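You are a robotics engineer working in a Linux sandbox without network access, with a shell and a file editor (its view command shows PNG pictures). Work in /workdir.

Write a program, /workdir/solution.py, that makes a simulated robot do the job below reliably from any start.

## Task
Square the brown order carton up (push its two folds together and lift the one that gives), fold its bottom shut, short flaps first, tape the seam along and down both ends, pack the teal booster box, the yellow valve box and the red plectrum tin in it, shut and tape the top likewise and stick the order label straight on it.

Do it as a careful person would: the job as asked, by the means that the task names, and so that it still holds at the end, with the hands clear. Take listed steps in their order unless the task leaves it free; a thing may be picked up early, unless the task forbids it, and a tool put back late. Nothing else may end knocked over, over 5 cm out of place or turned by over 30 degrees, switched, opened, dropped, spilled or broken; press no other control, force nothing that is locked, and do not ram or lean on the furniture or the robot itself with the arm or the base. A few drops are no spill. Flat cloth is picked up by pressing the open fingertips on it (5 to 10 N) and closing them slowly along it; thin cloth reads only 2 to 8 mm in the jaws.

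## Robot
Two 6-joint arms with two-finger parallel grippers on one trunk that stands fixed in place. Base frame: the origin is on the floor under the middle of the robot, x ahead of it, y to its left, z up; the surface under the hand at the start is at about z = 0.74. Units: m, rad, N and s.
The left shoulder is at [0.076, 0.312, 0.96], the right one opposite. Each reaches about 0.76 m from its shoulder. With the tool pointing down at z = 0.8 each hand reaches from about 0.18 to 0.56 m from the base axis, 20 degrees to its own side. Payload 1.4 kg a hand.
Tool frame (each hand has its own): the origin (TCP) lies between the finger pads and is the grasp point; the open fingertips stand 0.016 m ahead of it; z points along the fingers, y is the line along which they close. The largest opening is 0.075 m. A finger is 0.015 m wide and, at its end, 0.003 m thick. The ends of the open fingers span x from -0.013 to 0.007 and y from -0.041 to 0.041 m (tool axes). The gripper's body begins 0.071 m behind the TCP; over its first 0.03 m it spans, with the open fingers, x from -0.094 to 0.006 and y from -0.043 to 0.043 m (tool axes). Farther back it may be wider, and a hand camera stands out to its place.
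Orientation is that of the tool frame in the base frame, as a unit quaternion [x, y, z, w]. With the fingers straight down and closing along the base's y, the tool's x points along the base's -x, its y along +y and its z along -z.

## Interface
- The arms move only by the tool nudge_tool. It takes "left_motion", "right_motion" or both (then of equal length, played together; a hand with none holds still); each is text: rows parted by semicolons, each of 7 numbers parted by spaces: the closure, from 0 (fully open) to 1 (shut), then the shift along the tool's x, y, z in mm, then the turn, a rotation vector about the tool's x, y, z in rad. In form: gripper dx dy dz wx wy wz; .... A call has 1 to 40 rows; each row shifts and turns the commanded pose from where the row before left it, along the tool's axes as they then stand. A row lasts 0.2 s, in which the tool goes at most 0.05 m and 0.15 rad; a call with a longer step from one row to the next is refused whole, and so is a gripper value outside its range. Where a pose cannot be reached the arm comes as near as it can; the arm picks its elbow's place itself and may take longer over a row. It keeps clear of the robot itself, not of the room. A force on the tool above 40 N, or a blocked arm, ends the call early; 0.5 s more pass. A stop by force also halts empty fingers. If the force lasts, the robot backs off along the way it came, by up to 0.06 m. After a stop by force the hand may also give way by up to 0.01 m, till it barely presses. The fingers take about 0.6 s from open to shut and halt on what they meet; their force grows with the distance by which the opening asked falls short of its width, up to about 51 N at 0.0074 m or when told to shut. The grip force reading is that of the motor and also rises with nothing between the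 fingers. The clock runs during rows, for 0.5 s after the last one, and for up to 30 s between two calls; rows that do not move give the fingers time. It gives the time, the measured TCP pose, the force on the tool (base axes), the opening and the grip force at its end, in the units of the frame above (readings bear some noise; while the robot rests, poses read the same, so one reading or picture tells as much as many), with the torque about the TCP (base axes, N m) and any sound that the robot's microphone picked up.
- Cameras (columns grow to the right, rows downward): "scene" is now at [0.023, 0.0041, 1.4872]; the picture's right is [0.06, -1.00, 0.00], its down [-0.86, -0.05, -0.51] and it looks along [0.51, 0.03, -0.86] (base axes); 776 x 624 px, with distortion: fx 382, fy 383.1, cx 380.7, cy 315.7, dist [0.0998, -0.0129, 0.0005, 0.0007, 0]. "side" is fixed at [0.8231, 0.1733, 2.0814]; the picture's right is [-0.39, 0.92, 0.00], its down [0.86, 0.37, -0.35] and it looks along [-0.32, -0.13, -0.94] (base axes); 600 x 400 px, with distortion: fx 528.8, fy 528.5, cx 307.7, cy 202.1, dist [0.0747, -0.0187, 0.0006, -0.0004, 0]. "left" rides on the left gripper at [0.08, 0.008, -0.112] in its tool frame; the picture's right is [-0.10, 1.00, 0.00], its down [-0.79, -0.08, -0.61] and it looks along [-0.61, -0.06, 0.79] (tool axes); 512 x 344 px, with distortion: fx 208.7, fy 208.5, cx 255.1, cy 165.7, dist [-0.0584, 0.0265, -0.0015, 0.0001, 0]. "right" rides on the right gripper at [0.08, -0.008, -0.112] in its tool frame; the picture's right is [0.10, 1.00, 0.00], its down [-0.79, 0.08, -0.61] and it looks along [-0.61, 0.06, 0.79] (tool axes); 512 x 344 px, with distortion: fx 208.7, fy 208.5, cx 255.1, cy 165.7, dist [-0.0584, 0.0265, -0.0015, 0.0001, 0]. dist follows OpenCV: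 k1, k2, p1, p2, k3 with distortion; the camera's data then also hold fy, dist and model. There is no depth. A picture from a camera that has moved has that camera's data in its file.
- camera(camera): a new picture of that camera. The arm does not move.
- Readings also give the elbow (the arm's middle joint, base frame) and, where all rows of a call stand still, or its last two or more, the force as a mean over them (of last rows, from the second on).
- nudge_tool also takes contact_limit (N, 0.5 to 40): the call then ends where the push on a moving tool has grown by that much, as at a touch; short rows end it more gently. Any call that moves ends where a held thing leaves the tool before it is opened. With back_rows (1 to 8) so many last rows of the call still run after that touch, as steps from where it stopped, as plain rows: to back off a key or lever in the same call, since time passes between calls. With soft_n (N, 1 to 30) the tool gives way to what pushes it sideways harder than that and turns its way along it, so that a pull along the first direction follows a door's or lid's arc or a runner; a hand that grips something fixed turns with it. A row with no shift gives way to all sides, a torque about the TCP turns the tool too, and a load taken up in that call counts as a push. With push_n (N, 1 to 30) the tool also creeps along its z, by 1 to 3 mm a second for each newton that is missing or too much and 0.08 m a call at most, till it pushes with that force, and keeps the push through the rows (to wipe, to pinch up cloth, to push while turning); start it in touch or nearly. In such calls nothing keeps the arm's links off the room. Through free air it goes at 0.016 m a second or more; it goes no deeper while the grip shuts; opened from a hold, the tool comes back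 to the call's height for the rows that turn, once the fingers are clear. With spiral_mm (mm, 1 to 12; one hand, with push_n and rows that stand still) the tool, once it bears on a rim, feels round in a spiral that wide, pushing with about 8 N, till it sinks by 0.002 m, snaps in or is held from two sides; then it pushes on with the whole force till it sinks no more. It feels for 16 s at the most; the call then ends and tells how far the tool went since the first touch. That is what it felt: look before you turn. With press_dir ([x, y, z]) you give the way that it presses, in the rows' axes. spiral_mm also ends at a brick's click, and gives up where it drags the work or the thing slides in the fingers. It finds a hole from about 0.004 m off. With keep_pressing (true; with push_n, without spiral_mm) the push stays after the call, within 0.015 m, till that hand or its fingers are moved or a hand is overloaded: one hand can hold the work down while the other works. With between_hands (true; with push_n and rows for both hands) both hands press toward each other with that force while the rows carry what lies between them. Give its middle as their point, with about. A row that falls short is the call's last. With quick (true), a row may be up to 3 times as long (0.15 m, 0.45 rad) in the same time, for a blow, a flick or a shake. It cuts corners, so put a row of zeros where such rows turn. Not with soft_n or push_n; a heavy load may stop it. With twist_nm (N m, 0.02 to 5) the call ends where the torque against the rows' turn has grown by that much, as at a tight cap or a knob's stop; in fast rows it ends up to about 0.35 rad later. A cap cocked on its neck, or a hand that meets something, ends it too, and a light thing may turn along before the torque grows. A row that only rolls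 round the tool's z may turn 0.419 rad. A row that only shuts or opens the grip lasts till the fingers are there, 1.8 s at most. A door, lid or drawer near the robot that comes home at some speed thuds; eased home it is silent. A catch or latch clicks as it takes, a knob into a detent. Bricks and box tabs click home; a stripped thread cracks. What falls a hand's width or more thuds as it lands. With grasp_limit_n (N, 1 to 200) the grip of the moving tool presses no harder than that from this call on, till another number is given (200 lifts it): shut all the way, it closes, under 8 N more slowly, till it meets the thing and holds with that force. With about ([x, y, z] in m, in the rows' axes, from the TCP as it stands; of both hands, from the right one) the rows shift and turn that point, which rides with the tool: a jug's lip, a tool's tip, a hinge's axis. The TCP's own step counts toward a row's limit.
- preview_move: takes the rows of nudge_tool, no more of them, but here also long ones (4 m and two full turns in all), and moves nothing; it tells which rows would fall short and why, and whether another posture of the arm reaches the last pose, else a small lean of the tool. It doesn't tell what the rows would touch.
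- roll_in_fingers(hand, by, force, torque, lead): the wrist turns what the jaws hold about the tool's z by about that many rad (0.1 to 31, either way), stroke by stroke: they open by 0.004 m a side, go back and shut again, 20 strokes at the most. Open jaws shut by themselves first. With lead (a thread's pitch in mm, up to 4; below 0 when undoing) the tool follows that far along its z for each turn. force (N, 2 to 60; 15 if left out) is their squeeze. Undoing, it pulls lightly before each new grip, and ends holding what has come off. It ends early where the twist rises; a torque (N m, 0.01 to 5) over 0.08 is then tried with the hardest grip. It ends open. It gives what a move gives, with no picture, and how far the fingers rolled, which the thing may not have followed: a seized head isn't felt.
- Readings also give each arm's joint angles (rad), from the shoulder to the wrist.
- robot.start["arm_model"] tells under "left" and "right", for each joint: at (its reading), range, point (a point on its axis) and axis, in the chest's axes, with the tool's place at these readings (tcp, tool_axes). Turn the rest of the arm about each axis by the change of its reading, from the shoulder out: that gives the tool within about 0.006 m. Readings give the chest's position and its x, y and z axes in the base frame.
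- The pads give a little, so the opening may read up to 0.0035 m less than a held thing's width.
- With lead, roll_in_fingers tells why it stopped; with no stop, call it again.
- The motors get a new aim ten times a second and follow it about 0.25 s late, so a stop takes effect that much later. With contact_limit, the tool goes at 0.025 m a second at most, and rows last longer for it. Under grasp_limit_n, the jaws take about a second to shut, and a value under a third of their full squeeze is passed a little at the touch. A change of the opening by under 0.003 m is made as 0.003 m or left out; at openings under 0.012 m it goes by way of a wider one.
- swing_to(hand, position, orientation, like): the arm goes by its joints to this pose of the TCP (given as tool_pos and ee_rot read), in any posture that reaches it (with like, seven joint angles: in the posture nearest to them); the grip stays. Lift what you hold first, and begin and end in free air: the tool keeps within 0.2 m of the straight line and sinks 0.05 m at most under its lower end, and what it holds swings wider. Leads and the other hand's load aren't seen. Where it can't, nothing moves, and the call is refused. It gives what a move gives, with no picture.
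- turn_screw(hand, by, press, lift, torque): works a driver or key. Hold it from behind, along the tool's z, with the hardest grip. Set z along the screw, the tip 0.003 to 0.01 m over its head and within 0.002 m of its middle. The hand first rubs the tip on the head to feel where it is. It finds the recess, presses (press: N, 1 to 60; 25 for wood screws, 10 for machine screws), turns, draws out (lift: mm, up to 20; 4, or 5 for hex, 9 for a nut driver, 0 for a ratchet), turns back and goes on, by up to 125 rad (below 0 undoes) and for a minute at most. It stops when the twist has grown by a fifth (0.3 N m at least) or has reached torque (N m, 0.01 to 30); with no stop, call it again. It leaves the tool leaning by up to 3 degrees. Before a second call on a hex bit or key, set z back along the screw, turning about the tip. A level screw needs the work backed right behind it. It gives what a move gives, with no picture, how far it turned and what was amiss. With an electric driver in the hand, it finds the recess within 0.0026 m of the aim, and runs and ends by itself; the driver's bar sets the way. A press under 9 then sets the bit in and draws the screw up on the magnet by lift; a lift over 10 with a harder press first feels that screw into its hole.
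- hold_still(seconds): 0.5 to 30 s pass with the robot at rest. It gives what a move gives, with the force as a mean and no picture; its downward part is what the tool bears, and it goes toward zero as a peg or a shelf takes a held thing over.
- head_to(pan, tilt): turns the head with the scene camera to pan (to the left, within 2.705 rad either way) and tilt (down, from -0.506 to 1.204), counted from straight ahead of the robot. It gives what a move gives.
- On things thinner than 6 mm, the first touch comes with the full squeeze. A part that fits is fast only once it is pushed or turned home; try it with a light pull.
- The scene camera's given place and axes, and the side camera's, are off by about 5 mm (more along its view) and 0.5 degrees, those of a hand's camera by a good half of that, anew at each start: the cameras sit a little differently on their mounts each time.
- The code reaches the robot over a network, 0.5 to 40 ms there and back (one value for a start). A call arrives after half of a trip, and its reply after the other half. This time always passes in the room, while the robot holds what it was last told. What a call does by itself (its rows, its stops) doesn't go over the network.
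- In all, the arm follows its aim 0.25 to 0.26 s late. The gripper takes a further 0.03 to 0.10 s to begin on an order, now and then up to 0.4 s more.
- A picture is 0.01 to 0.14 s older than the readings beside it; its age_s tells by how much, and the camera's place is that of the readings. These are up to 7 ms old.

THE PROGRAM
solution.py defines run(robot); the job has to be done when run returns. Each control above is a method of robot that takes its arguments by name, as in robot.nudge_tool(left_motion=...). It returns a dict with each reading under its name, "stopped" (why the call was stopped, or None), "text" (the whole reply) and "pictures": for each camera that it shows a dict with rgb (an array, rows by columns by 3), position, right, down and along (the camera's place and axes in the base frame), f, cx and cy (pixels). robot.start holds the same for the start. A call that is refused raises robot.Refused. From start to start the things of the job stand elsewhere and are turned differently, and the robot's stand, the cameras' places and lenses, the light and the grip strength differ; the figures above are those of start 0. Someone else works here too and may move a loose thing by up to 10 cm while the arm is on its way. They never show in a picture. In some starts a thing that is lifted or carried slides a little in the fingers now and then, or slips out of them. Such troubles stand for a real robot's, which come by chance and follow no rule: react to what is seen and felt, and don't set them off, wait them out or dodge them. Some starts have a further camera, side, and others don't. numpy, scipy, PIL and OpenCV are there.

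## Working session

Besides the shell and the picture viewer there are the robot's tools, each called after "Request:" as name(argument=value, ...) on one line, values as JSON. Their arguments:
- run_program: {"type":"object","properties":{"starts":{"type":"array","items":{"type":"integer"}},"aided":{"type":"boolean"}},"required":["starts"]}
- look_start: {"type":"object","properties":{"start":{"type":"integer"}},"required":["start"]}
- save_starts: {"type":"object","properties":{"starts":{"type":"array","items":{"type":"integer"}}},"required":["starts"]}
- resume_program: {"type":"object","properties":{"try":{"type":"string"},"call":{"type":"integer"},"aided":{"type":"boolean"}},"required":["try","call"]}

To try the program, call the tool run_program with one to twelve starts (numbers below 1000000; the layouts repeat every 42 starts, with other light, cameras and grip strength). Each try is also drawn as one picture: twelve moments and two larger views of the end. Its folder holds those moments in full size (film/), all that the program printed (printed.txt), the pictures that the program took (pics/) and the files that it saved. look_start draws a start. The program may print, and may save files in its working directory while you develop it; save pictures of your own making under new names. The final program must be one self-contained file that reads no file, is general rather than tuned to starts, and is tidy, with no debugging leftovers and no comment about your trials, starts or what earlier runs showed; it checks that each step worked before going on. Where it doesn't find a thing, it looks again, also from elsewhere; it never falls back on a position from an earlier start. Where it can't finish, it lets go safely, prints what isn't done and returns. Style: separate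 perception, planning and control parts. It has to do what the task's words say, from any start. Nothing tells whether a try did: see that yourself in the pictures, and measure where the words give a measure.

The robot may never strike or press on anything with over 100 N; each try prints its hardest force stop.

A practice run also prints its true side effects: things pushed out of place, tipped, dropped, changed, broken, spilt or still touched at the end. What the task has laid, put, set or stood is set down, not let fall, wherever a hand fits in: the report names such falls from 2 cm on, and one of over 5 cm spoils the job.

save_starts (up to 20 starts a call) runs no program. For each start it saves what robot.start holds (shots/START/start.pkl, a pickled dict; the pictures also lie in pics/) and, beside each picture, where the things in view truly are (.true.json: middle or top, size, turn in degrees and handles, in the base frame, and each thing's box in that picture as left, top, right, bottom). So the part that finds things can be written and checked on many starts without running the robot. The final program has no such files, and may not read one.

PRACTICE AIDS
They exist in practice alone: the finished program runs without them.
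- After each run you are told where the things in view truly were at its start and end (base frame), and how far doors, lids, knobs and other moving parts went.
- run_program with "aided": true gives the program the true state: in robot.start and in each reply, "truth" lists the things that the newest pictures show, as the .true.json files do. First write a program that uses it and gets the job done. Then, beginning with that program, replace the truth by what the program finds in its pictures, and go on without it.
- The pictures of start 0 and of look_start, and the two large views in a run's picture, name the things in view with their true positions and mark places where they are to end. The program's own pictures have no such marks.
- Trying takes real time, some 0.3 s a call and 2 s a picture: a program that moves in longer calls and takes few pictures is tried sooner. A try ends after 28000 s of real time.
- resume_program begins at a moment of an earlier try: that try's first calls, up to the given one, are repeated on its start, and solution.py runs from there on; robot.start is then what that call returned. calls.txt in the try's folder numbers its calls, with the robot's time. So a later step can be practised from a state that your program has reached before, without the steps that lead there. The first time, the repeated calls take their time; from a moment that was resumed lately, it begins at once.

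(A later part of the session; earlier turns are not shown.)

```bash
cd /workdir; ls dev; wc -l dev/*.py; cat dev/core.py
```

```text
aid.py
at.py
core.py
core_v1.py
dry.py
e1.py
e10.py
e11.py
e12.py
e13.py
e14.py
e15.py
e16.py
e17.py
e18.py
e19.py
e2.py
e20.py
e21.py
e22.py
e23.py
e24.py
e25.py
e26.py
e27.py
e28.py
e29.py
e3.py
e30.py
e31.py
e32.py
e33.py
e34.py
e35.py
e36.py
e37.py
e38.py
e39.py
e4.py
e5.py
e6.py
e7.py
e8.py
e9.py
ed.py
eyes.py
eyes_true.py
fric.py
hooks.py
kin.py
lg.py
lg2.py
lg3.py
lib0.py
lib1.py
lint.py
mk.py
mk2.py
mk3.py
mont.py
moves.py
plan.py
q.py
s1.py
s2.py
s3.py
s4.py
steps.py
stiff.py
stiff2.py
things.py
vision.py
vt.py
x1.py
x2.py
x3.py
x4.py
x5.py
    52 dev/aid.py
    16 dev/at.py
   472 dev/core.py
   291 dev/core_v1.py
    88 dev/dry.py
    32 dev/e1.py
    21 dev/e10.py
    14 dev/e11.py
    30 dev/e12.py
    42 dev/e13.py
    18 dev/e14.py
    29 dev/e15.py
    21 dev/e16.py
    34 dev/e17.py
    17 dev/e18.py
    22 dev/e19.py
    36 dev/e2.py
    30 dev/e20.py
    29 dev/e21.py
    19 dev/e22.py
    23 dev/e23.py
    16 dev/e24.py
    21 dev/e25.py
    10 dev/e26.py
    52 dev/e27.py
    25 dev/e28.py
    25 dev/e29.py
    14 dev/e3.py
    32 dev/e30.py
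    29 dev/e31.py
    26 dev/e32.py
    17 dev/e33.py
    18 dev/e34.py
    30 dev/e35.py
    42 dev/e36.py
    10 dev/e37.py
    15 dev/e38.py
    22 dev/e39.py
    14 dev/e4.py
    11 dev/e5.py
    22 dev/e6.py
     3 dev/e7.py
    14 dev/e8.py
    18 dev/e9.py
     5 dev/ed.py
   169 dev/eyes.py
    84 dev/eyes_true.py
    16 dev/fric.py
   155 dev/hooks.py
    27 dev/kin.py
    10 dev/lg.py
    10 dev/lg2.py
    14 dev/lg3.py
    89 dev/lib0.py
   173 dev/lib1.py
    15 dev/lint.py
    22 dev/mk.py
    21 dev/mk2.py
    17 dev/mk3.py
    17 dev/mont.py
   421 dev/moves.py
   125 dev/plan.py
     8 dev/q.py
    46 dev/s1.py
    18 dev/s2.py
    15 dev/s3.py
    10 dev/s4.py
   580 dev/steps.py
    12 dev/stiff.py
    12 dev/stiff2.py
    26 dev/things.py
   488 dev/vision.py
    45 dev/vt.py
    24 dev/x1.py
    28 dev/x2.py
    29 dev/x3.py
    15 dev/x4.py
    24 dev/x5.py
  4592 total
import collections
import contextlib
import functools
import itertools
import re

import cv2
import numpy as np
from scipy.spatial.distance import cdist
from scipy.spatial.transform import Rotation


class Failed(Exception):
    """A step did not work."""


def check(condition, trouble):
    if not condition:
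        raise Failed(trouble)


# ======================================================================================
# Geometry
# ======================================================================================
X, Y, Z = np.eye(3)
ZERO = np.zeros(3)
HANDS = ('left', 'right')
TABLE = 0.74


def sin(deg):
    return np.sin(np.radians(deg))


def cos(deg):
    return np.cos(np.radians(deg))


def unit(v):
    return np.asarray(v, float) / np.linalg.norm(v)


def heading(deg):
    return np.array([cos(deg), sin(deg), 0.0])


def bearing(v):
    return float(np.degrees(np.arctan2(v[1], v[0])))


def wrap(deg, period=360):
    return (deg + period / 2) % period - period / 2


def turn(axis, deg):
    return Rotation.from_rotvec(unit(axis) * np.radians(deg)).as_matrix()


def rotvec(R):
    return Rotation.from_matrix(R).as_rotvec()


def axes(z, x=None, y=None):
    """The rotation with this z axis whose x (or y) axis lies nearest to the given one."""
    z = unit(z)
    x = np.cross(y, z) if x is None else np.asarray(x, float)
    x = unit(x - z * (x @ z))
    return np.column_stack([x, np.cross(z, x), z])


def pose(p, R=np.eye(3)):
    T = np.eye(4)
    T[:3, :3], T[:3, 3] = R, p
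    return T


def flat_pose(x, y, deg, z=TABLE):
    return pose([x, y, z], turn(Z, deg))


def yaw_of(T):
    return bearing(T[:3, 0])


def inv(T):
    return pose(-T[:3, :3].T @ T[:3, 3], T[:3, :3].T)


def at(T, p):
    return np.asarray(p, float) @ T[:3, :3].T + T[:3, 3]


def shifted(T, d):
    return pose(T[:3, 3] + d, T[:3, :3])


def blend(A, B, f):
    spin = Rotation.from_rotvec(f * rotvec(A[:3, :3].T @ B[:3, :3])).as_matrix()
    return pose(A[:3, 3] + f * (B[:3, 3] - A[:3, 3]), A[:3, :3] @ spin)


def apart(A, B):
    """Distance and angle (degrees) between two poses."""
    return np.linalg.norm(A[:3, 3] - B[:3, 3]), np.degrees(np.linalg.norm(rotvec(A[:3, :3].T @ B[:3, :3])))


def near(A, B, distance, angle):
    return bool(np.all(np.array(apart(A, B)) < (distance, angle)))


def corners(low, high):
    return np.array([[x, y, z] for x in (low[0], high[0]) for y in (low[1], high[1]) for z in (low[2], high[2])])


def outside(beyond):
    """The distance from a box, given how far a point lies beyond each of its faces. Below zero inside it."""
    return np.linalg.norm(np.maximum(beyond, 0), axis=-1) + np.minimum(beyond.max(axis=-1), 0)


def gap_to_line(point, start, end):
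    part = np.clip((point - start) @ (end - start) / ((end - start) @ (end - start)), 0, 1)
    return np.linalg.norm(point - start - part * (end - start))


def steps_between(A, B, step, spin):
    distance, angle = apart(A, B)
    return max(1, int(np.ceil(max(distance / step, np.radians(angle) / spin))))


# ======================================================================================
# The robot's arms
# ======================================================================================
LOW = np.array([-2.583, -1.536, 0.40, -1.536, 0.035, -2.059])
HIGH = np.array([3.019, 2.059, 3.054, 1.536, 3.107, 2.059])
UPPER_ARM, FOREARM, ELBOW_CRANK = 0.264, 0.25224, 0.24018
STIFFNESS = np.array([80.0, 80.0, 80.0, 10.0, 10.0, 10.0])         # N m / rad
JOINT_LAG = np.array([0.0055, 0.015, 0.0145, 0.015, 0.0145, 0.012])  # rad lost to friction
JOINT_SAG = np.array([0.0, 0.002, 0.003, 0.0, 0.0, 0.0])
JOINT_DOUBT = np.array([0.6, 1.2, 1.2, 0.15, 0.15, 0.12])           # N m of friction
ARM_RADIUS = 0.06
POST_ANGLE = 1.69                                                  # of the first joint, beyond which an arm nears the head's post
JAWS = 0.075
PINCHED = 0.001                                                    # the jaws read more than this on card
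NO_LOAD = (0.0, ZERO)
NAIL = np.array([-0.003, 0.0, 0.016])                              # middle of the fingertips, tool frame
HAND_BALLS = np.array([[x, y, -0.085, 0.026] for x in (-0.07, -0.02) for y in (-0.022, 0.022)]       # middle, radius
                      + [[-0.028, 0, -0.04, 0.026], [-0.008, 0, -0.005, 0.012], [-0.044, 0, -0.125, 0.033],
                         [-0.044, 0, -0.166, 0.04], [0.08, 0, -0.112, 0.02], [0.035, 0, -0.125, 0.012]])


def side(hand):
    return 1 if hand == 'right' else -1


def other_hand(hand):
    return HANDS[hand == 'left']


def shoulder(hand):
    return np.array([0.06, -0.3 * side(hand), 0.9601])


def solve(hand, T):
    """Joint angles for a tool pose, and by how much they stay within the limits."""
    s, x, z = side(hand), T[:3, 0], T[:3, 2]
    rel = T[:3, 3] - 0.1663 * z - 0.044 * x - shoulder(hand)
    azimuth = np.arctan2(rel[1], rel[0])
    out, across = heading(np.degrees(azimuth)), heading(np.degrees(azimuth) + 90)
    yaw, pitch = np.arcsin(np.clip(z @ across, -1, 1)), np.arctan2(-z[2], z @ out)
    x0 = np.cross(across, out * np.cos(pitch) - Z * np.sin(pitch))
    roll = np.arctan2(x @ np.cross(z, x0), x @ x0)
    r, up = np.hypot(rel[0], rel[1]) - 0.02 - 0.074 * np.cos(pitch), rel[2] + 0.074 * np.sin(pitch)
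    a, b, span = UPPER_ARM, FOREARM, np.hypot(r, up)
    d = np.clip(span, 0.02, a + b - 1e-6)
    q2 = np.arctan2(r, up) - np.arccos(np.clip((a * a + d * d - b * b) / (2 * a * d), -1, 1))
    q3 = np.pi - np.arccos(np.clip((a * a + b * b - d * d) / (2 * a * b), -1, 1)) + ELBOW_CRANK
    q = np.array([s * azimuth, q2, q3, pitch - q2 - q3 + np.pi / 2, np.pi / 2 - s * yaw, s * roll])
    return q, min((q - LOW).min(), (HIGH - q).min(), (a + b - span - 0.005) * 8)


def chain(hand, q):
    """The tool pose, a point on each joint's axis, and those axes."""
    s = side(hand)
    out, across = heading(np.degrees(s * q[0])), heading(np.degrees(s * q[0]) + 90)

    def pitched(angle):
        return out * np.cos(angle) - Z * np.sin(angle)

    base = shoulder(hand)
    second = base + 0.02 * out
    elbow = second + UPPER_ARM * pitched(q[1] - np.pi / 2)
    fourth = elbow + FOREARM * pitched(q[1] + q[2] - np.pi / 2 - ELBOW_CRANK)
    d = pitched(q[1] + q[2] + q[3] - np.pi / 2)
    wrist, yaw = fourth + 0.074 * d, -s * (q[4] - np.pi / 2)
    z, x0 = d * np.cos(yaw) + across * np.sin(yaw), np.cross(across, d)
    x = x0 * np.cos(s * q[5]) + np.cross(z, x0) * np.sin(s * q[5])
    tool = pose(wrist + 0.1663 * z + 0.044 * x, np.column_stack([x, np.cross(z, x), z]))
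    return tool, np.array([base, second, elbow, fourth, wrist, wrist]), np.array([s * Z, across, across, across, s * x0, s * z])


def forward(hand, q):
    return chain(hand, q)[0]


def jacobian(hand, q, point=ZERO):
    """Of a point given in the tool frame."""
    tool, points, joint_axes = chain(hand, q)
    return np.vstack([np.cross(joint_axes, at(tool, point) - points).T, joint_axes.T])


def nearest_posture(hand, T):
    """The joint angles for a pose. Beyond their limits the tool tilts, so that the fingertips still get to their place."""
    q, margin = solve(hand, T)
    low, high = LOW + 0.04, HIGH - 0.04
    for _ in range(3 * (margin < 0.04)):
        q = np.clip(q, low, high)
        J = jacobian(hand, q, NAIL)[:3] * ((q > low) & (q < high))
        q = q + J.T @ np.linalg.solve(J @ J.T + 1e-4 * np.eye(3), at(T, NAIL) - at(forward(hand, q), NAIL))
    return np.clip(q, low, high)


def balls_of(T):
    """The middles of the balls that make up a hand."""
    return at(T, HAND_BALLS[:, :3])


def pointing(towards, pitch):
    """The tool pointing this way over the table and so many degrees downward, with its camera underneath."""
    return axes(cos(pitch) * towards - sin(pitch) * Z, x=-sin(pitch) * towards - cos(pitch) * Z)


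def reach(hand, places, R, point=NAIL):
    """The least margin to the joint limits with a point of the tool at these places."""
    return min(solve(hand, pose(p - R @ point, R))[1] for p in np.atleast_2d(places))


def eased(hand, places, R, point=NAIL, margin=0.08, axis=None):
    """The orientation, turned as little as the arm needs to reach all these places: forward or back, or about an axis."""
    if axis is None:
        axis = np.cross(np.mean(np.atleast_2d(places), axis=0) - shoulder(hand), Z)
    options = [turn(axis, deg) @ R for deg in sorted(range(-46, 47, 2), key=abs)]
    for option in options:
        if reach(hand, places, option, point) >= margin:
            return option
    return max(options, key=lambda option: reach(hand, places, option, point))


class Misreading:
    """How an arm's readings are off: by an angle in each joint, and by a shift. In the arm's usual posture the two
    nearly cancel at the TCP. The numbers are the six angles in degrees, and what is left there."""
    USUAL = np.array([0.0, 0.45, 1.8, 0.9, 1.57, 0.0])
    DOUBT = (0.7, 0.5, 0.7, 2.5, 1.8, 2.5, 0.005, 0.004, 0.004)

    def __init__(self, hand, numbers=np.zeros(9)):
        self.hand, self.angles = hand, np.radians(numbers[:6])
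        self.shift = numbers[6:9] - jacobian(hand, self.USUAL)[:3] @ self.angles

    def _bent(self, T, angles):
        q = solve(self.hand, T)[0]
        return forward(self.hand, q + angles) @ inv(forward(self.hand, q)) @ T

    def true(self, reading):
        return shifted(self._bent(reading, self.angles), self.shift)

    def reading(self, T):
        return self._bent(shifted(T, -self.shift), -self.angles)


class Goal:
    """A tool pose, with the force that the tool is to put on its work at a point of the tool."""

    def __init__(self, T, force=ZERO, point=NAIL, torque=ZERO):
        self.T = T
        self.wrench = np.concatenate([force, np.cross(T[:3, :3] @ point, force) + torque])

    @classmethod
    def of(cls, goal):
        return goal if isinstance(goal, cls) else cls(goal)

    def towards(self, other, f):
        wrench = self.wrench + f * (other.wrench - self.wrench)
        return Goal(blend(self.T, other.T, f), wrench[:3], ZERO, wrench[3:])

    def shifted(self, d):
        return Goal(shifted(self.T, d), self.wrench[:3], ZERO, self.wrench[3:])


def touch(place, R, force=ZERO, point=NAIL):
    """The goal that brings a point of the tool to a place."""
    return Goal(pose(place - R @ point, R), force, point)


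class Arms:
    """Drives both arms. The joints are springs with friction, so the command leads each goal by the deflection that its
    force, the load in the hand and the friction will cause. Goals are true poses; aims are as the robot reads them."""

    def __init__(self, robot):
        self.robot, self.state = robot, robot.start
        self.misreading = {h: Misreading(h) for h in HANDS}
        self.aim, self.goal, self.slack, self.trim = {}, {}, {}, {}
        self.opening = {h: JAWS for h in HANDS}
        self.load = dict.fromkeys(HANDS, NO_LOAD)
        self.sounds = []
        for hand in HANDS:
            self._take_over(hand)

    def _take_over(self, hand):
        self.aim[hand], self.goal[hand] = self.reading(hand), Goal(self.pose(hand))
        self.slack[hand], self.trim[hand] = np.zeros(6), np.zeros(6)

    def correct(self, hand, misreading):
        self.misreading[hand] = misreading
        self.goal[hand] = Goal(self.pose(hand))

    def reading(self, hand):
        return pose(self.state[hand + '_tool_pos'], Rotation.from_quat(self.state[hand + '_ee_rot']).as_matrix())

    def joints(self, hand):
        return solve(hand, self.reading(hand))[0]

    def pose(self, hand):
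        return self.misreading[hand].true(self.reading(hand))

    def _posture(self, hand, goal):
        return nearest_posture(hand, self.misreading[hand].reading(goal.T))

    def tip(self, hand, point=NAIL):
        return at(self.pose(hand), point)

    def width(self, hand):
        return self.state[hand + '_width']

    def _lead(self, hand, q, wrench):
        """The command that holds the joints at these angles."""
        weight, centre = self.load[hand]
        torque = jacobian(hand, q).T @ wrench + jacobian(hand, q, centre)[2] * weight
        q = q + torque / STIFFNESS + JOINT_LAG * self.slack[hand] - JOINT_SAG + self.trim[hand]
        return forward(hand, np.clip(q, LOW + 0.02, HIGH - 0.02))

    def _command(self, hand, goal):
        q, before = self._posture(hand, goal), self._posture(hand, self.goal[hand])
        self.goal[hand] = goal
        self.slack[hand] = np.clip(self.slack[hand] + (q - before) / 0.004, -1, 1)
        return self._lead(hand, q, goal.wrench)

    def _rows(self, ways):
        def row(hand, D):
            return ' '.join('%.5f' % v for v in (1 - self.opening[hand] / JAWS, *D[:3, 3] * 1000, *rotvec(D[:3, :3])))

        return {h + '_motion': ';'.join(row(h, inv(A) @ B) for A, B in zip(way, way[1:41])) for h, way in ways.items()}

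    def _halt_where_short(self, ways):
        """The robot would silently change a command that it cannot follow, so a hand stops just before such a row."""
        halted = set()
        for _ in ways:
            found = re.findall(r'(left|right) hand would fall short: row (\d+)', self.robot.preview_move(**self._rows(ways))['text'])
            short = [(int(row), hand) for hand, row in found if hand in ways and hand not in halted]
            if not short:
                break
            row, hand = min(short)
            ways[hand][row:] = [ways[hand][row - 1]] * len(ways[hand][row:])
            halted.add(hand)
        return bool(halted)

    def _play(self, paths, **options):
        """Sends goals, one a row. False if some were out of reach."""
        ways, halted = {h: [self.aim[h]] for h in paths}, False
        for goals in zip(*paths.values()):
            aims = {h: self._command(h, g) for h, g in zip(paths, goals)}
            n = max(steps_between(way[-1], aims[h], 0.048, 0.145) for h, way in ways.items())
            for h, way in ways.items():
                way += [blend(way[-1], aims[h], (i + 1) / n) for i in range(n)]
        while any(len(way) > 1 for way in ways.values()):
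            halted |= self._halt_where_short(ways)
            self.state = self.robot.nudge_tool(**self._rows(ways), **options)
            self.sounds += re.findall(r'rip|snap|thud', ''.join(re.findall(r'heard:.*', self.state['text'])))
            if self.state['stopped']:
                for h in HANDS:
                    self._take_over(h)
                raise Failed(self.state['stopped'])
            ways = {h: way[min(40, len(way) - 1):] for h, way in ways.items()}
            self.aim.update({h: way[0] for h, way in ways.items()})
        return not halted

    def move(self, step=0.03, spin=0.12, rest=0, **ways):
        """Straight lines through each hand's goals; both hands reach their n-th goal together."""
        given = {h: ways.pop(h) for h in HANDS if h in ways}
        given = {h: [Goal.of(g) for g in (w if isinstance(w, list) else [w])] for h, w in given.items()}
        paths = {h: [self.goal[h]] for h in given}
        for k in range(max(map(len, given.values()))):
            legs = {h: (paths[h][-1], w[min(k, len(w) - 1)]) for h, w in given.items()}
            n = max(max(steps_between(a.T, b.T, step, spin), int(np.ceil(np.linalg.norm((a.wrench - b.wrench)[:3]) / 3)))
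                    for a, b in legs.values())
            for h, (a, b) in legs.items():
                paths[h] += [a.towards(b, (i + 1) / n) for i in range(n)]
        return self._play({h: p[1:] + p[-1:] * rest for h, p in paths.items()}, **ways)

    def both(self, stages, **options):
        return self.move(**{h: [stage[h] for stage in stages] for h in HANDS}, **options)

    def swing(self, step=0.045, **goals):
        """Through free air, joint by joint."""
        ends = {h: (nearest_posture(h, self.goal[h].T), nearest_posture(h, Goal.of(g).T)) for h, g in goals.items()}
        n = 1 + int(max(np.abs(b - a).max() for a, b in ends.values()) / 0.09)
        ways = {h: [forward(h, a + (b - a) * i / n) for i in range(1, n)] + [goals[h]] for h, (a, b) in ends.items()}
        if self.move(step=step, spin=0.14, rest=1, **ways):
            return True
        for hand, goal in goals.items():
            if not near(self.pose(hand), Goal.of(goal).T, 0.025, 10):
                self._swing_by_robot(hand, Goal.of(goal).T)
        return all(near(self.pose(h), Goal.of(g).T, 0.025, 10) for h, g in goals.items())

    def _swing_by_robot(self, hand, T):
        """Lets the robot find the way where it would not follow the rows."""
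        end = self.misreading[hand].reading(T)
        try:
            self.state = self.robot.swing_to(hand=hand, position=list(end[:3, 3]),
                                             orientation=list(Rotation.from_matrix(end[:3, :3]).as_quat()))
        except self.robot.Refused:
            return
        self._take_over(hand)
        if not self.state['stopped']:
            self.find_aim(hand)
            self.move(rest=1, **{hand: T})

    def find_aim(self, hand):
        """In free air the command can be told from where the joints stand."""
        self.aim[hand] = self._lead(hand, self.joints(hand), np.zeros(6))

    def shift(self, step=0.03, **offsets):
        """Moves on from the last goals, without their forces."""
        return self.move(step=step, **{h: shifted(self.goal[h].T, d) for h, d in offsets.items()})

    def jaws(self, rest=1, grasp_limit_n=None, **openings):
        self.opening.update(openings)
        options = {'grasp_limit_n': grasp_limit_n} if grasp_limit_n else {}
        return self._play({h: [self.goal[h]] * rest for h in openings}, **options)

    def wait(self, seconds):
        self.state = self.robot.hold_still(seconds=seconds)

    def insist(self, hand, gain=0.8, most=(0.06, 0.06, 0.06, 0.2, 0.2, 0.1)):
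        """Adds what the joints still lack to the commands that follow."""
        lack = self._posture(hand, self.goal[hand]) - self.joints(hand)
        self.trim[hand] = np.clip(self.trim[hand] + gain * lack, -np.array(most), most)

    def strive(self, within=0.004, rounds=3, step=0.012, **goals):
        """Goes to the goals against something that yields, pushing harder for as long as a tip falls short."""
        self.move(step=step, rest=1, **goals)
        for _ in range(rounds):
            short = max(np.linalg.norm(self.miss(h)) for h in goals)
            for hand in goals:
                self.insist(hand)
            if short < within:
                return True
            self.move(rest=1, **goals)
        return False

    def relax(self):
        self.trim = {h: np.zeros(6) for h in HANDS}

    def miss(self, hand, point=NAIL):
        """Where the point is, from where it should be."""
        return self.tip(hand, point) - at(self.goal[hand].T, point)

    def force(self, hand, point=NAIL):
        """What the hand puts on its work at that point, judged by how far the joints lag."""
        q = self.joints(hand)
        weight, centre = self.load[hand]
        lag = solve(hand, self.aim[hand])[0] - q - 0.7 * JOINT_LAG * self.slack[hand] + JOINT_SAG
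        torque = STIFFNESS * lag - jacobian(hand, q, centre)[2] * weight
        return np.linalg.lstsq(jacobian(hand, q, point)[:3].T / JOINT_DOUBT[:, None], torque / JOINT_DOUBT, rcond=None)[0]
```

```bash
cd /workdir; cat dev/things.py dev/plan.py; cat tmp/t12.py
```

```text
# ======================================================================================
# The things of the job
# ======================================================================================
# The carton's frame lies on the table, x along the long walls. Its origin is under the middle of the
# carton, or of the lower long wall while the carton is still flat or lies as a tube.
LENGTH, WIDTH, HEIGHT, FLAP, BOARD = 0.22, 0.15, 0.10, 0.075, 0.0035
END, FLANK = LENGTH / 2 + BOARD, WIDTH / 2 + BOARD         # from the middle to the outer faces
BOTTOM_UP, UPRIGHT = 0.1775, 0.105                         # height of the upper long flaps' hinges
FLOOR = 0.008                                              # height of the upright carton's floor

# The gun's frame is in the middle of its handle, x towards its head, z up while it lies on the table.
GUN_LEVEL, GUN_WEIGHT = TABLE + 0.029, 4.0
GUN_BALANCE, GUN_BUTT = np.array([0.11, 0.01, 0.0]), np.array([-0.06, 0.0, 0.0])
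ROLL, ROLL_RADIUS = np.array([0.1295, 0.026, 0.0]), 0.0535
ROLLER, ROLLER_RADIUS = np.array([0.2355, -0.0335, 0.0]), 0.012
TAILS = {BOTTOM_UP: 0.055, UPRIGHT: 0.04}                  # of tape down each end wall: the two tapes must not meet

# Items and label have their frames in their middles, x along their length (away from the robot, for the label).
ITEMS = {'red plectrum tin': np.array([0.085, 0.052, 0.022]),
         'teal booster box': np.array([0.105, 0.055, 0.042]),
         'yellow valve box': np.array([0.100, 0.040, 0.040])}
TRAY_LEVEL = TABLE + 0.004
LABEL, LABEL_LEVEL = np.array([0.114, 0.076, 0.0]), TABLE + 0.075
CLEAR = TABLE + BOTTOM_UP + FLAP + 0.02                    # nothing of the job stands this high


# ======================================================================================
# Planning: where the work is done
# ======================================================================================
GUN_OUTLINE = np.array([[x, y, 0] for x in np.arange(-0.06, 0.09, 0.02) for y in (-0.012, 0.012)]
                       + [ROLL + ROLL_RADIUS * heading(deg) for deg in range(0, 360, 20)]
                       + [[x, -0.046, 0] for x in np.arange(0.12, 0.25, 0.02)] + [[0.23, 0.0, 0], [0.2, 0.01, 0]])
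FEEDER_OUTLINE = np.array([[x, y, 0] for x in np.linspace(-0.057, 0.085, 8) for y in np.linspace(-0.06, 0.06, 7)])
SWEEP = np.hypot(END, FLANK)


class Room:
    """The free part of the table: how far ahead it begins, points round what stands on it, and where it ends on either side."""
    FURNITURE = TABLE + 0.17                                         # what stands beside the table may be this high

    def __init__(self, edge, clutter, left, right):
        self.edge, self.clutter, self.left, self.right = edge, clutter, left, right

    def plus(self, points):
        return Room(self.edge, np.vstack([self.clutter, points[:, :2]]), self.left, self.right)

    def gap_to_hand(self, balls):
        """From the furniture to a hand whose balls have their middles at these places."""
        left = outside((self.edge + 0.14, self.left, -self.FURNITURE) - balls * (1, 1, -1))
        right = outside((0, -self.right, -self.FURNITURE) - balls * (1, -1, -1))
        return (np.minimum(left, right) - HAND_BALLS[:, 3]).min(axis=-1)

    def gap(self, frame, low=(0, 0), high=(0, 0)):
        """From a rectangle in this frame to the nearest thing; below zero where they overlap."""
        local = (self.clutter - frame[:2, 3]) @ frame[:2, :2]
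        return outside(np.maximum(np.subtract(low, local), local - high)).min()

    def gap_to(self, points):
        return np.linalg.norm(self.clutter[:, None] - points[:, :2], axis=2).min()


def lack(*margins, wanted=0.025):
    """The cost of margins that are smaller than wanted."""
    return sum(np.maximum(0.0, 1 - margin / wanted) ** 2 for margin in margins)


def plan_work_spot(room):
    """Where the standing carton can be turned round, and taped by the right hand from its far end to its near one.
    At the end of that way the gun's handle has to pass the left arm, and the right arm the head's post."""
    def cost(C):
        (x, y), lane = C[:2, 3], Lane(C, BOTTOM_UP)
        first, turning, last = (lane.gun(*stage).T for stage in ((-0.15, 0.04, 3), (lane.WALL, 0, 52), (lane.WALL, -lane.tail, 54)))
        shoulder_to_elbow = chain('left', nearest_posture('left', lane.beside_the_tape(0).T))[1][1:3]
        handle_gap = gap_to_line(at(turning @ inv(TAPING), GUN_BUTT), *shoulder_to_elbow) - ARM_RADIUS
        return (lack(room.gap(C) - SWEEP, room.gap(C, (END, -0.03), (END + 0.06, 0.03)), x - END + 0.02 - room.edge)
                + 2 * lack(solve('right', first)[1], wanted=0.25) + 2 * lack(handle_gap, wanted=0.055)
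                + 2 * lack(POST_ANGLE - solve('right', last)[0][0], wanted=0.09)
                + ((x - 0.42) / 0.08) ** 2 + ((y + 0.02) / 0.15) ** 2 + ((yaw_of(C) + 30) / 20) ** 2)

    return min((flat_pose(x, y, deg) for x in np.arange(0.405, 0.486, 0.005) for y in np.arange(-0.12, 0.071, 0.01)
                for deg in range(-36, -21, 2)), key=cost)


def plan_blank_spot(room, blank):
    """Where the flat carton has room for a hand at either fold, and both are within easy reach."""
    def cost(C):
        x, y = C[:2, 3]
        on_the_way = room.gap(blend(blank, C, 0.5), (-LENGTH / 2, -0.125), (LENGTH / 2 + WIDTH, 0.125))
        return (lack(room.gap(C, (-0.125, -0.125), (0.27, 0.125)), room.gap(C, (0.26, -0.05), (0.31, 0.05)),
                     x - 0.07 - room.edge, wanted=0.02) + lack(on_the_way, wanted=0.01)
                + ((x - 0.43) / 0.06) ** 2 + ((y - 0.06) / 0.2) ** 2 + ((yaw_of(C) + 90) / 15) ** 2)

    options = [flat_pose(x, y, deg) for x in np.arange(0.37, 0.491, 0.01) for y in np.arange(-0.12, 0.141, 0.01)
               for deg in range(-110, -69, 5)]
    best = min(options, key=cost)
    return blank if cost(blank) < cost(best) + 0.5 else best


def gun_grip(along, tilt, way):
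    """The tool's pose in the gun's frame, holding its handle."""
    return pose([along, 0, 0], axes([sin(tilt), 0, -cos(tilt)], y=way * Y))


TAPING = gun_grip(0.035, 15, -1)
CARRYING = [gun_grip(0.03, tilt, way) for way in (1, -1) for tilt in (10, 0, -10, 20, 30)]


def grip_cost(room, grip, G):
    margin = min(solve('right', shifted(G @ grip, up * Z))[1] for up in (0, 0.08))
    return 2 * lack(margin, wanted=0.2) + 4 * lack(room.gap_to_hand(balls_of(G @ grip)))


def plan_carrying(room, *places):
    """The grip in which the gun can be taken and laid at all these places."""
    return min(CARRYING, key=lambda grip: sum(grip_cost(room, grip, G) for G in places))


def plan_parking(room, home, spot):
    """Where the gun lies crosswise, so that the right hand can take it either way round, clear of the carton."""
    def cost(G):
        outline = at(G, GUN_OUTLINE)
        from_carton = np.linalg.norm(outline[:, :2] - spot[:2, 3], axis=1).min() - SWEEP - 0.03
        return (lack(room.gap_to(outline), from_carton, at(G, ROLL)[0] - ROLL_RADIUS - room.edge) + grip_cost(room, TAPING, G)
                + min(grip_cost(room, grip, G) for grip in CARRYING[:3]) + (np.linalg.norm(at(G, ROLL) - at(home, ROLL)) / 0.15) ** 2)

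    return min((pose(at(home, ROLL) + (dx, dy, 0) - turn(Z, deg) @ ROLL, turn(Z, deg)) for deg in range(35, 86, 5)
                for dx in np.arange(-0.16, 0.061, 0.02) for dy in np.arange(-0.04, 0.081, 0.01)), key=cost)


def plan_shift(room, C, spot):
    """How far the tube is to be slid to the right, so that it can lean over to the left and is then near the work spot."""
    for shift in np.arange(0, 0.1, 0.01):
        moved = C @ pose(shift * X)
        if room.gap(moved, (-0.165, -0.125), (-0.11, 0.125)) > 0 and moved[1, 3] < spot[1, 3] + 0.09:
            break
    return shift


def plan_crosswise(room, spot):
    """Where the right hand can stand the carton up, with a short flap towards either hand."""
    def cost(C):
        tool = standing_up(C, shifted(C, 0.01 * X), 1, 0)
        margin = min(solve('right', shifted(tool, up * Z))[1] for up in (0, 0.055))
        front = at(C, corners((-END, -FLANK, 0), (END, FLANK, 0)))[:, 0].min()
        return (lack(room.gap(C, (-END, -FLANK), (END, FLANK)), front + 0.015 - room.edge, wanted=0.03) + 2 * lack(margin, wanted=0.2)
                + (np.linalg.norm(C[:2, 3] - spot[:2, 3] + (0.02, 0)) / 0.08) ** 2 + ((yaw_of(C) + 90) / 25) ** 2)

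    return min((flat_pose(x, y, deg) for x in np.arange(0.37, 0.471, 0.01) for y in np.arange(-0.1, 0.081, 0.01)
                for deg in (-105, -100, -95, -90)), key=cost)
exec(open('/workdir/dev/vt.py').read())
exec(open('/workdir/dev/plan.py').read()); exec(open('/workdir/dev/moves.py').read())
for lv,a,b in ((BOTTOM_UP,(.42,-.1,-100),(.43,-.1,-30)),(UPRIGHT,(.428,-.085,-32),(.38,-.06,0)),(UPRIGHT,(.38,-.123,16),(.42,-.1,-100)),(UPRIGHT,(.4,-.13,0),(.42,-.1,-100)),(UPRIGHT,(.46,-.1,-105),(.47,-.09,-36)),(BOTTOM_UP,(.46,-.1,-105),(.47,-.09,-36)),(BOTTOM_UP,(.56,-.1,-105),(.47,-.09,-36)),(BOTTOM_UP,(.33,.12,-95),(.41,.03,-26)),(UPRIGHT,(.55,.05,-30),(.41,.03,-95)),(UPRIGHT,(.44,-.2,-30),(.41,-.1,-95))):
    C=flat_pose(*a)
    try: h,w=plan_turning(C,flat_pose(*b),lv); print(a,b,h,at(inv(C),w[0][:3,3]),C[:3,:3].T@w[0][:3,2],min(solve(h,shifted(T,u*Z))[1] for T in w for u in(0,.08)))
    except Failed as e: print(a,b,e)
```

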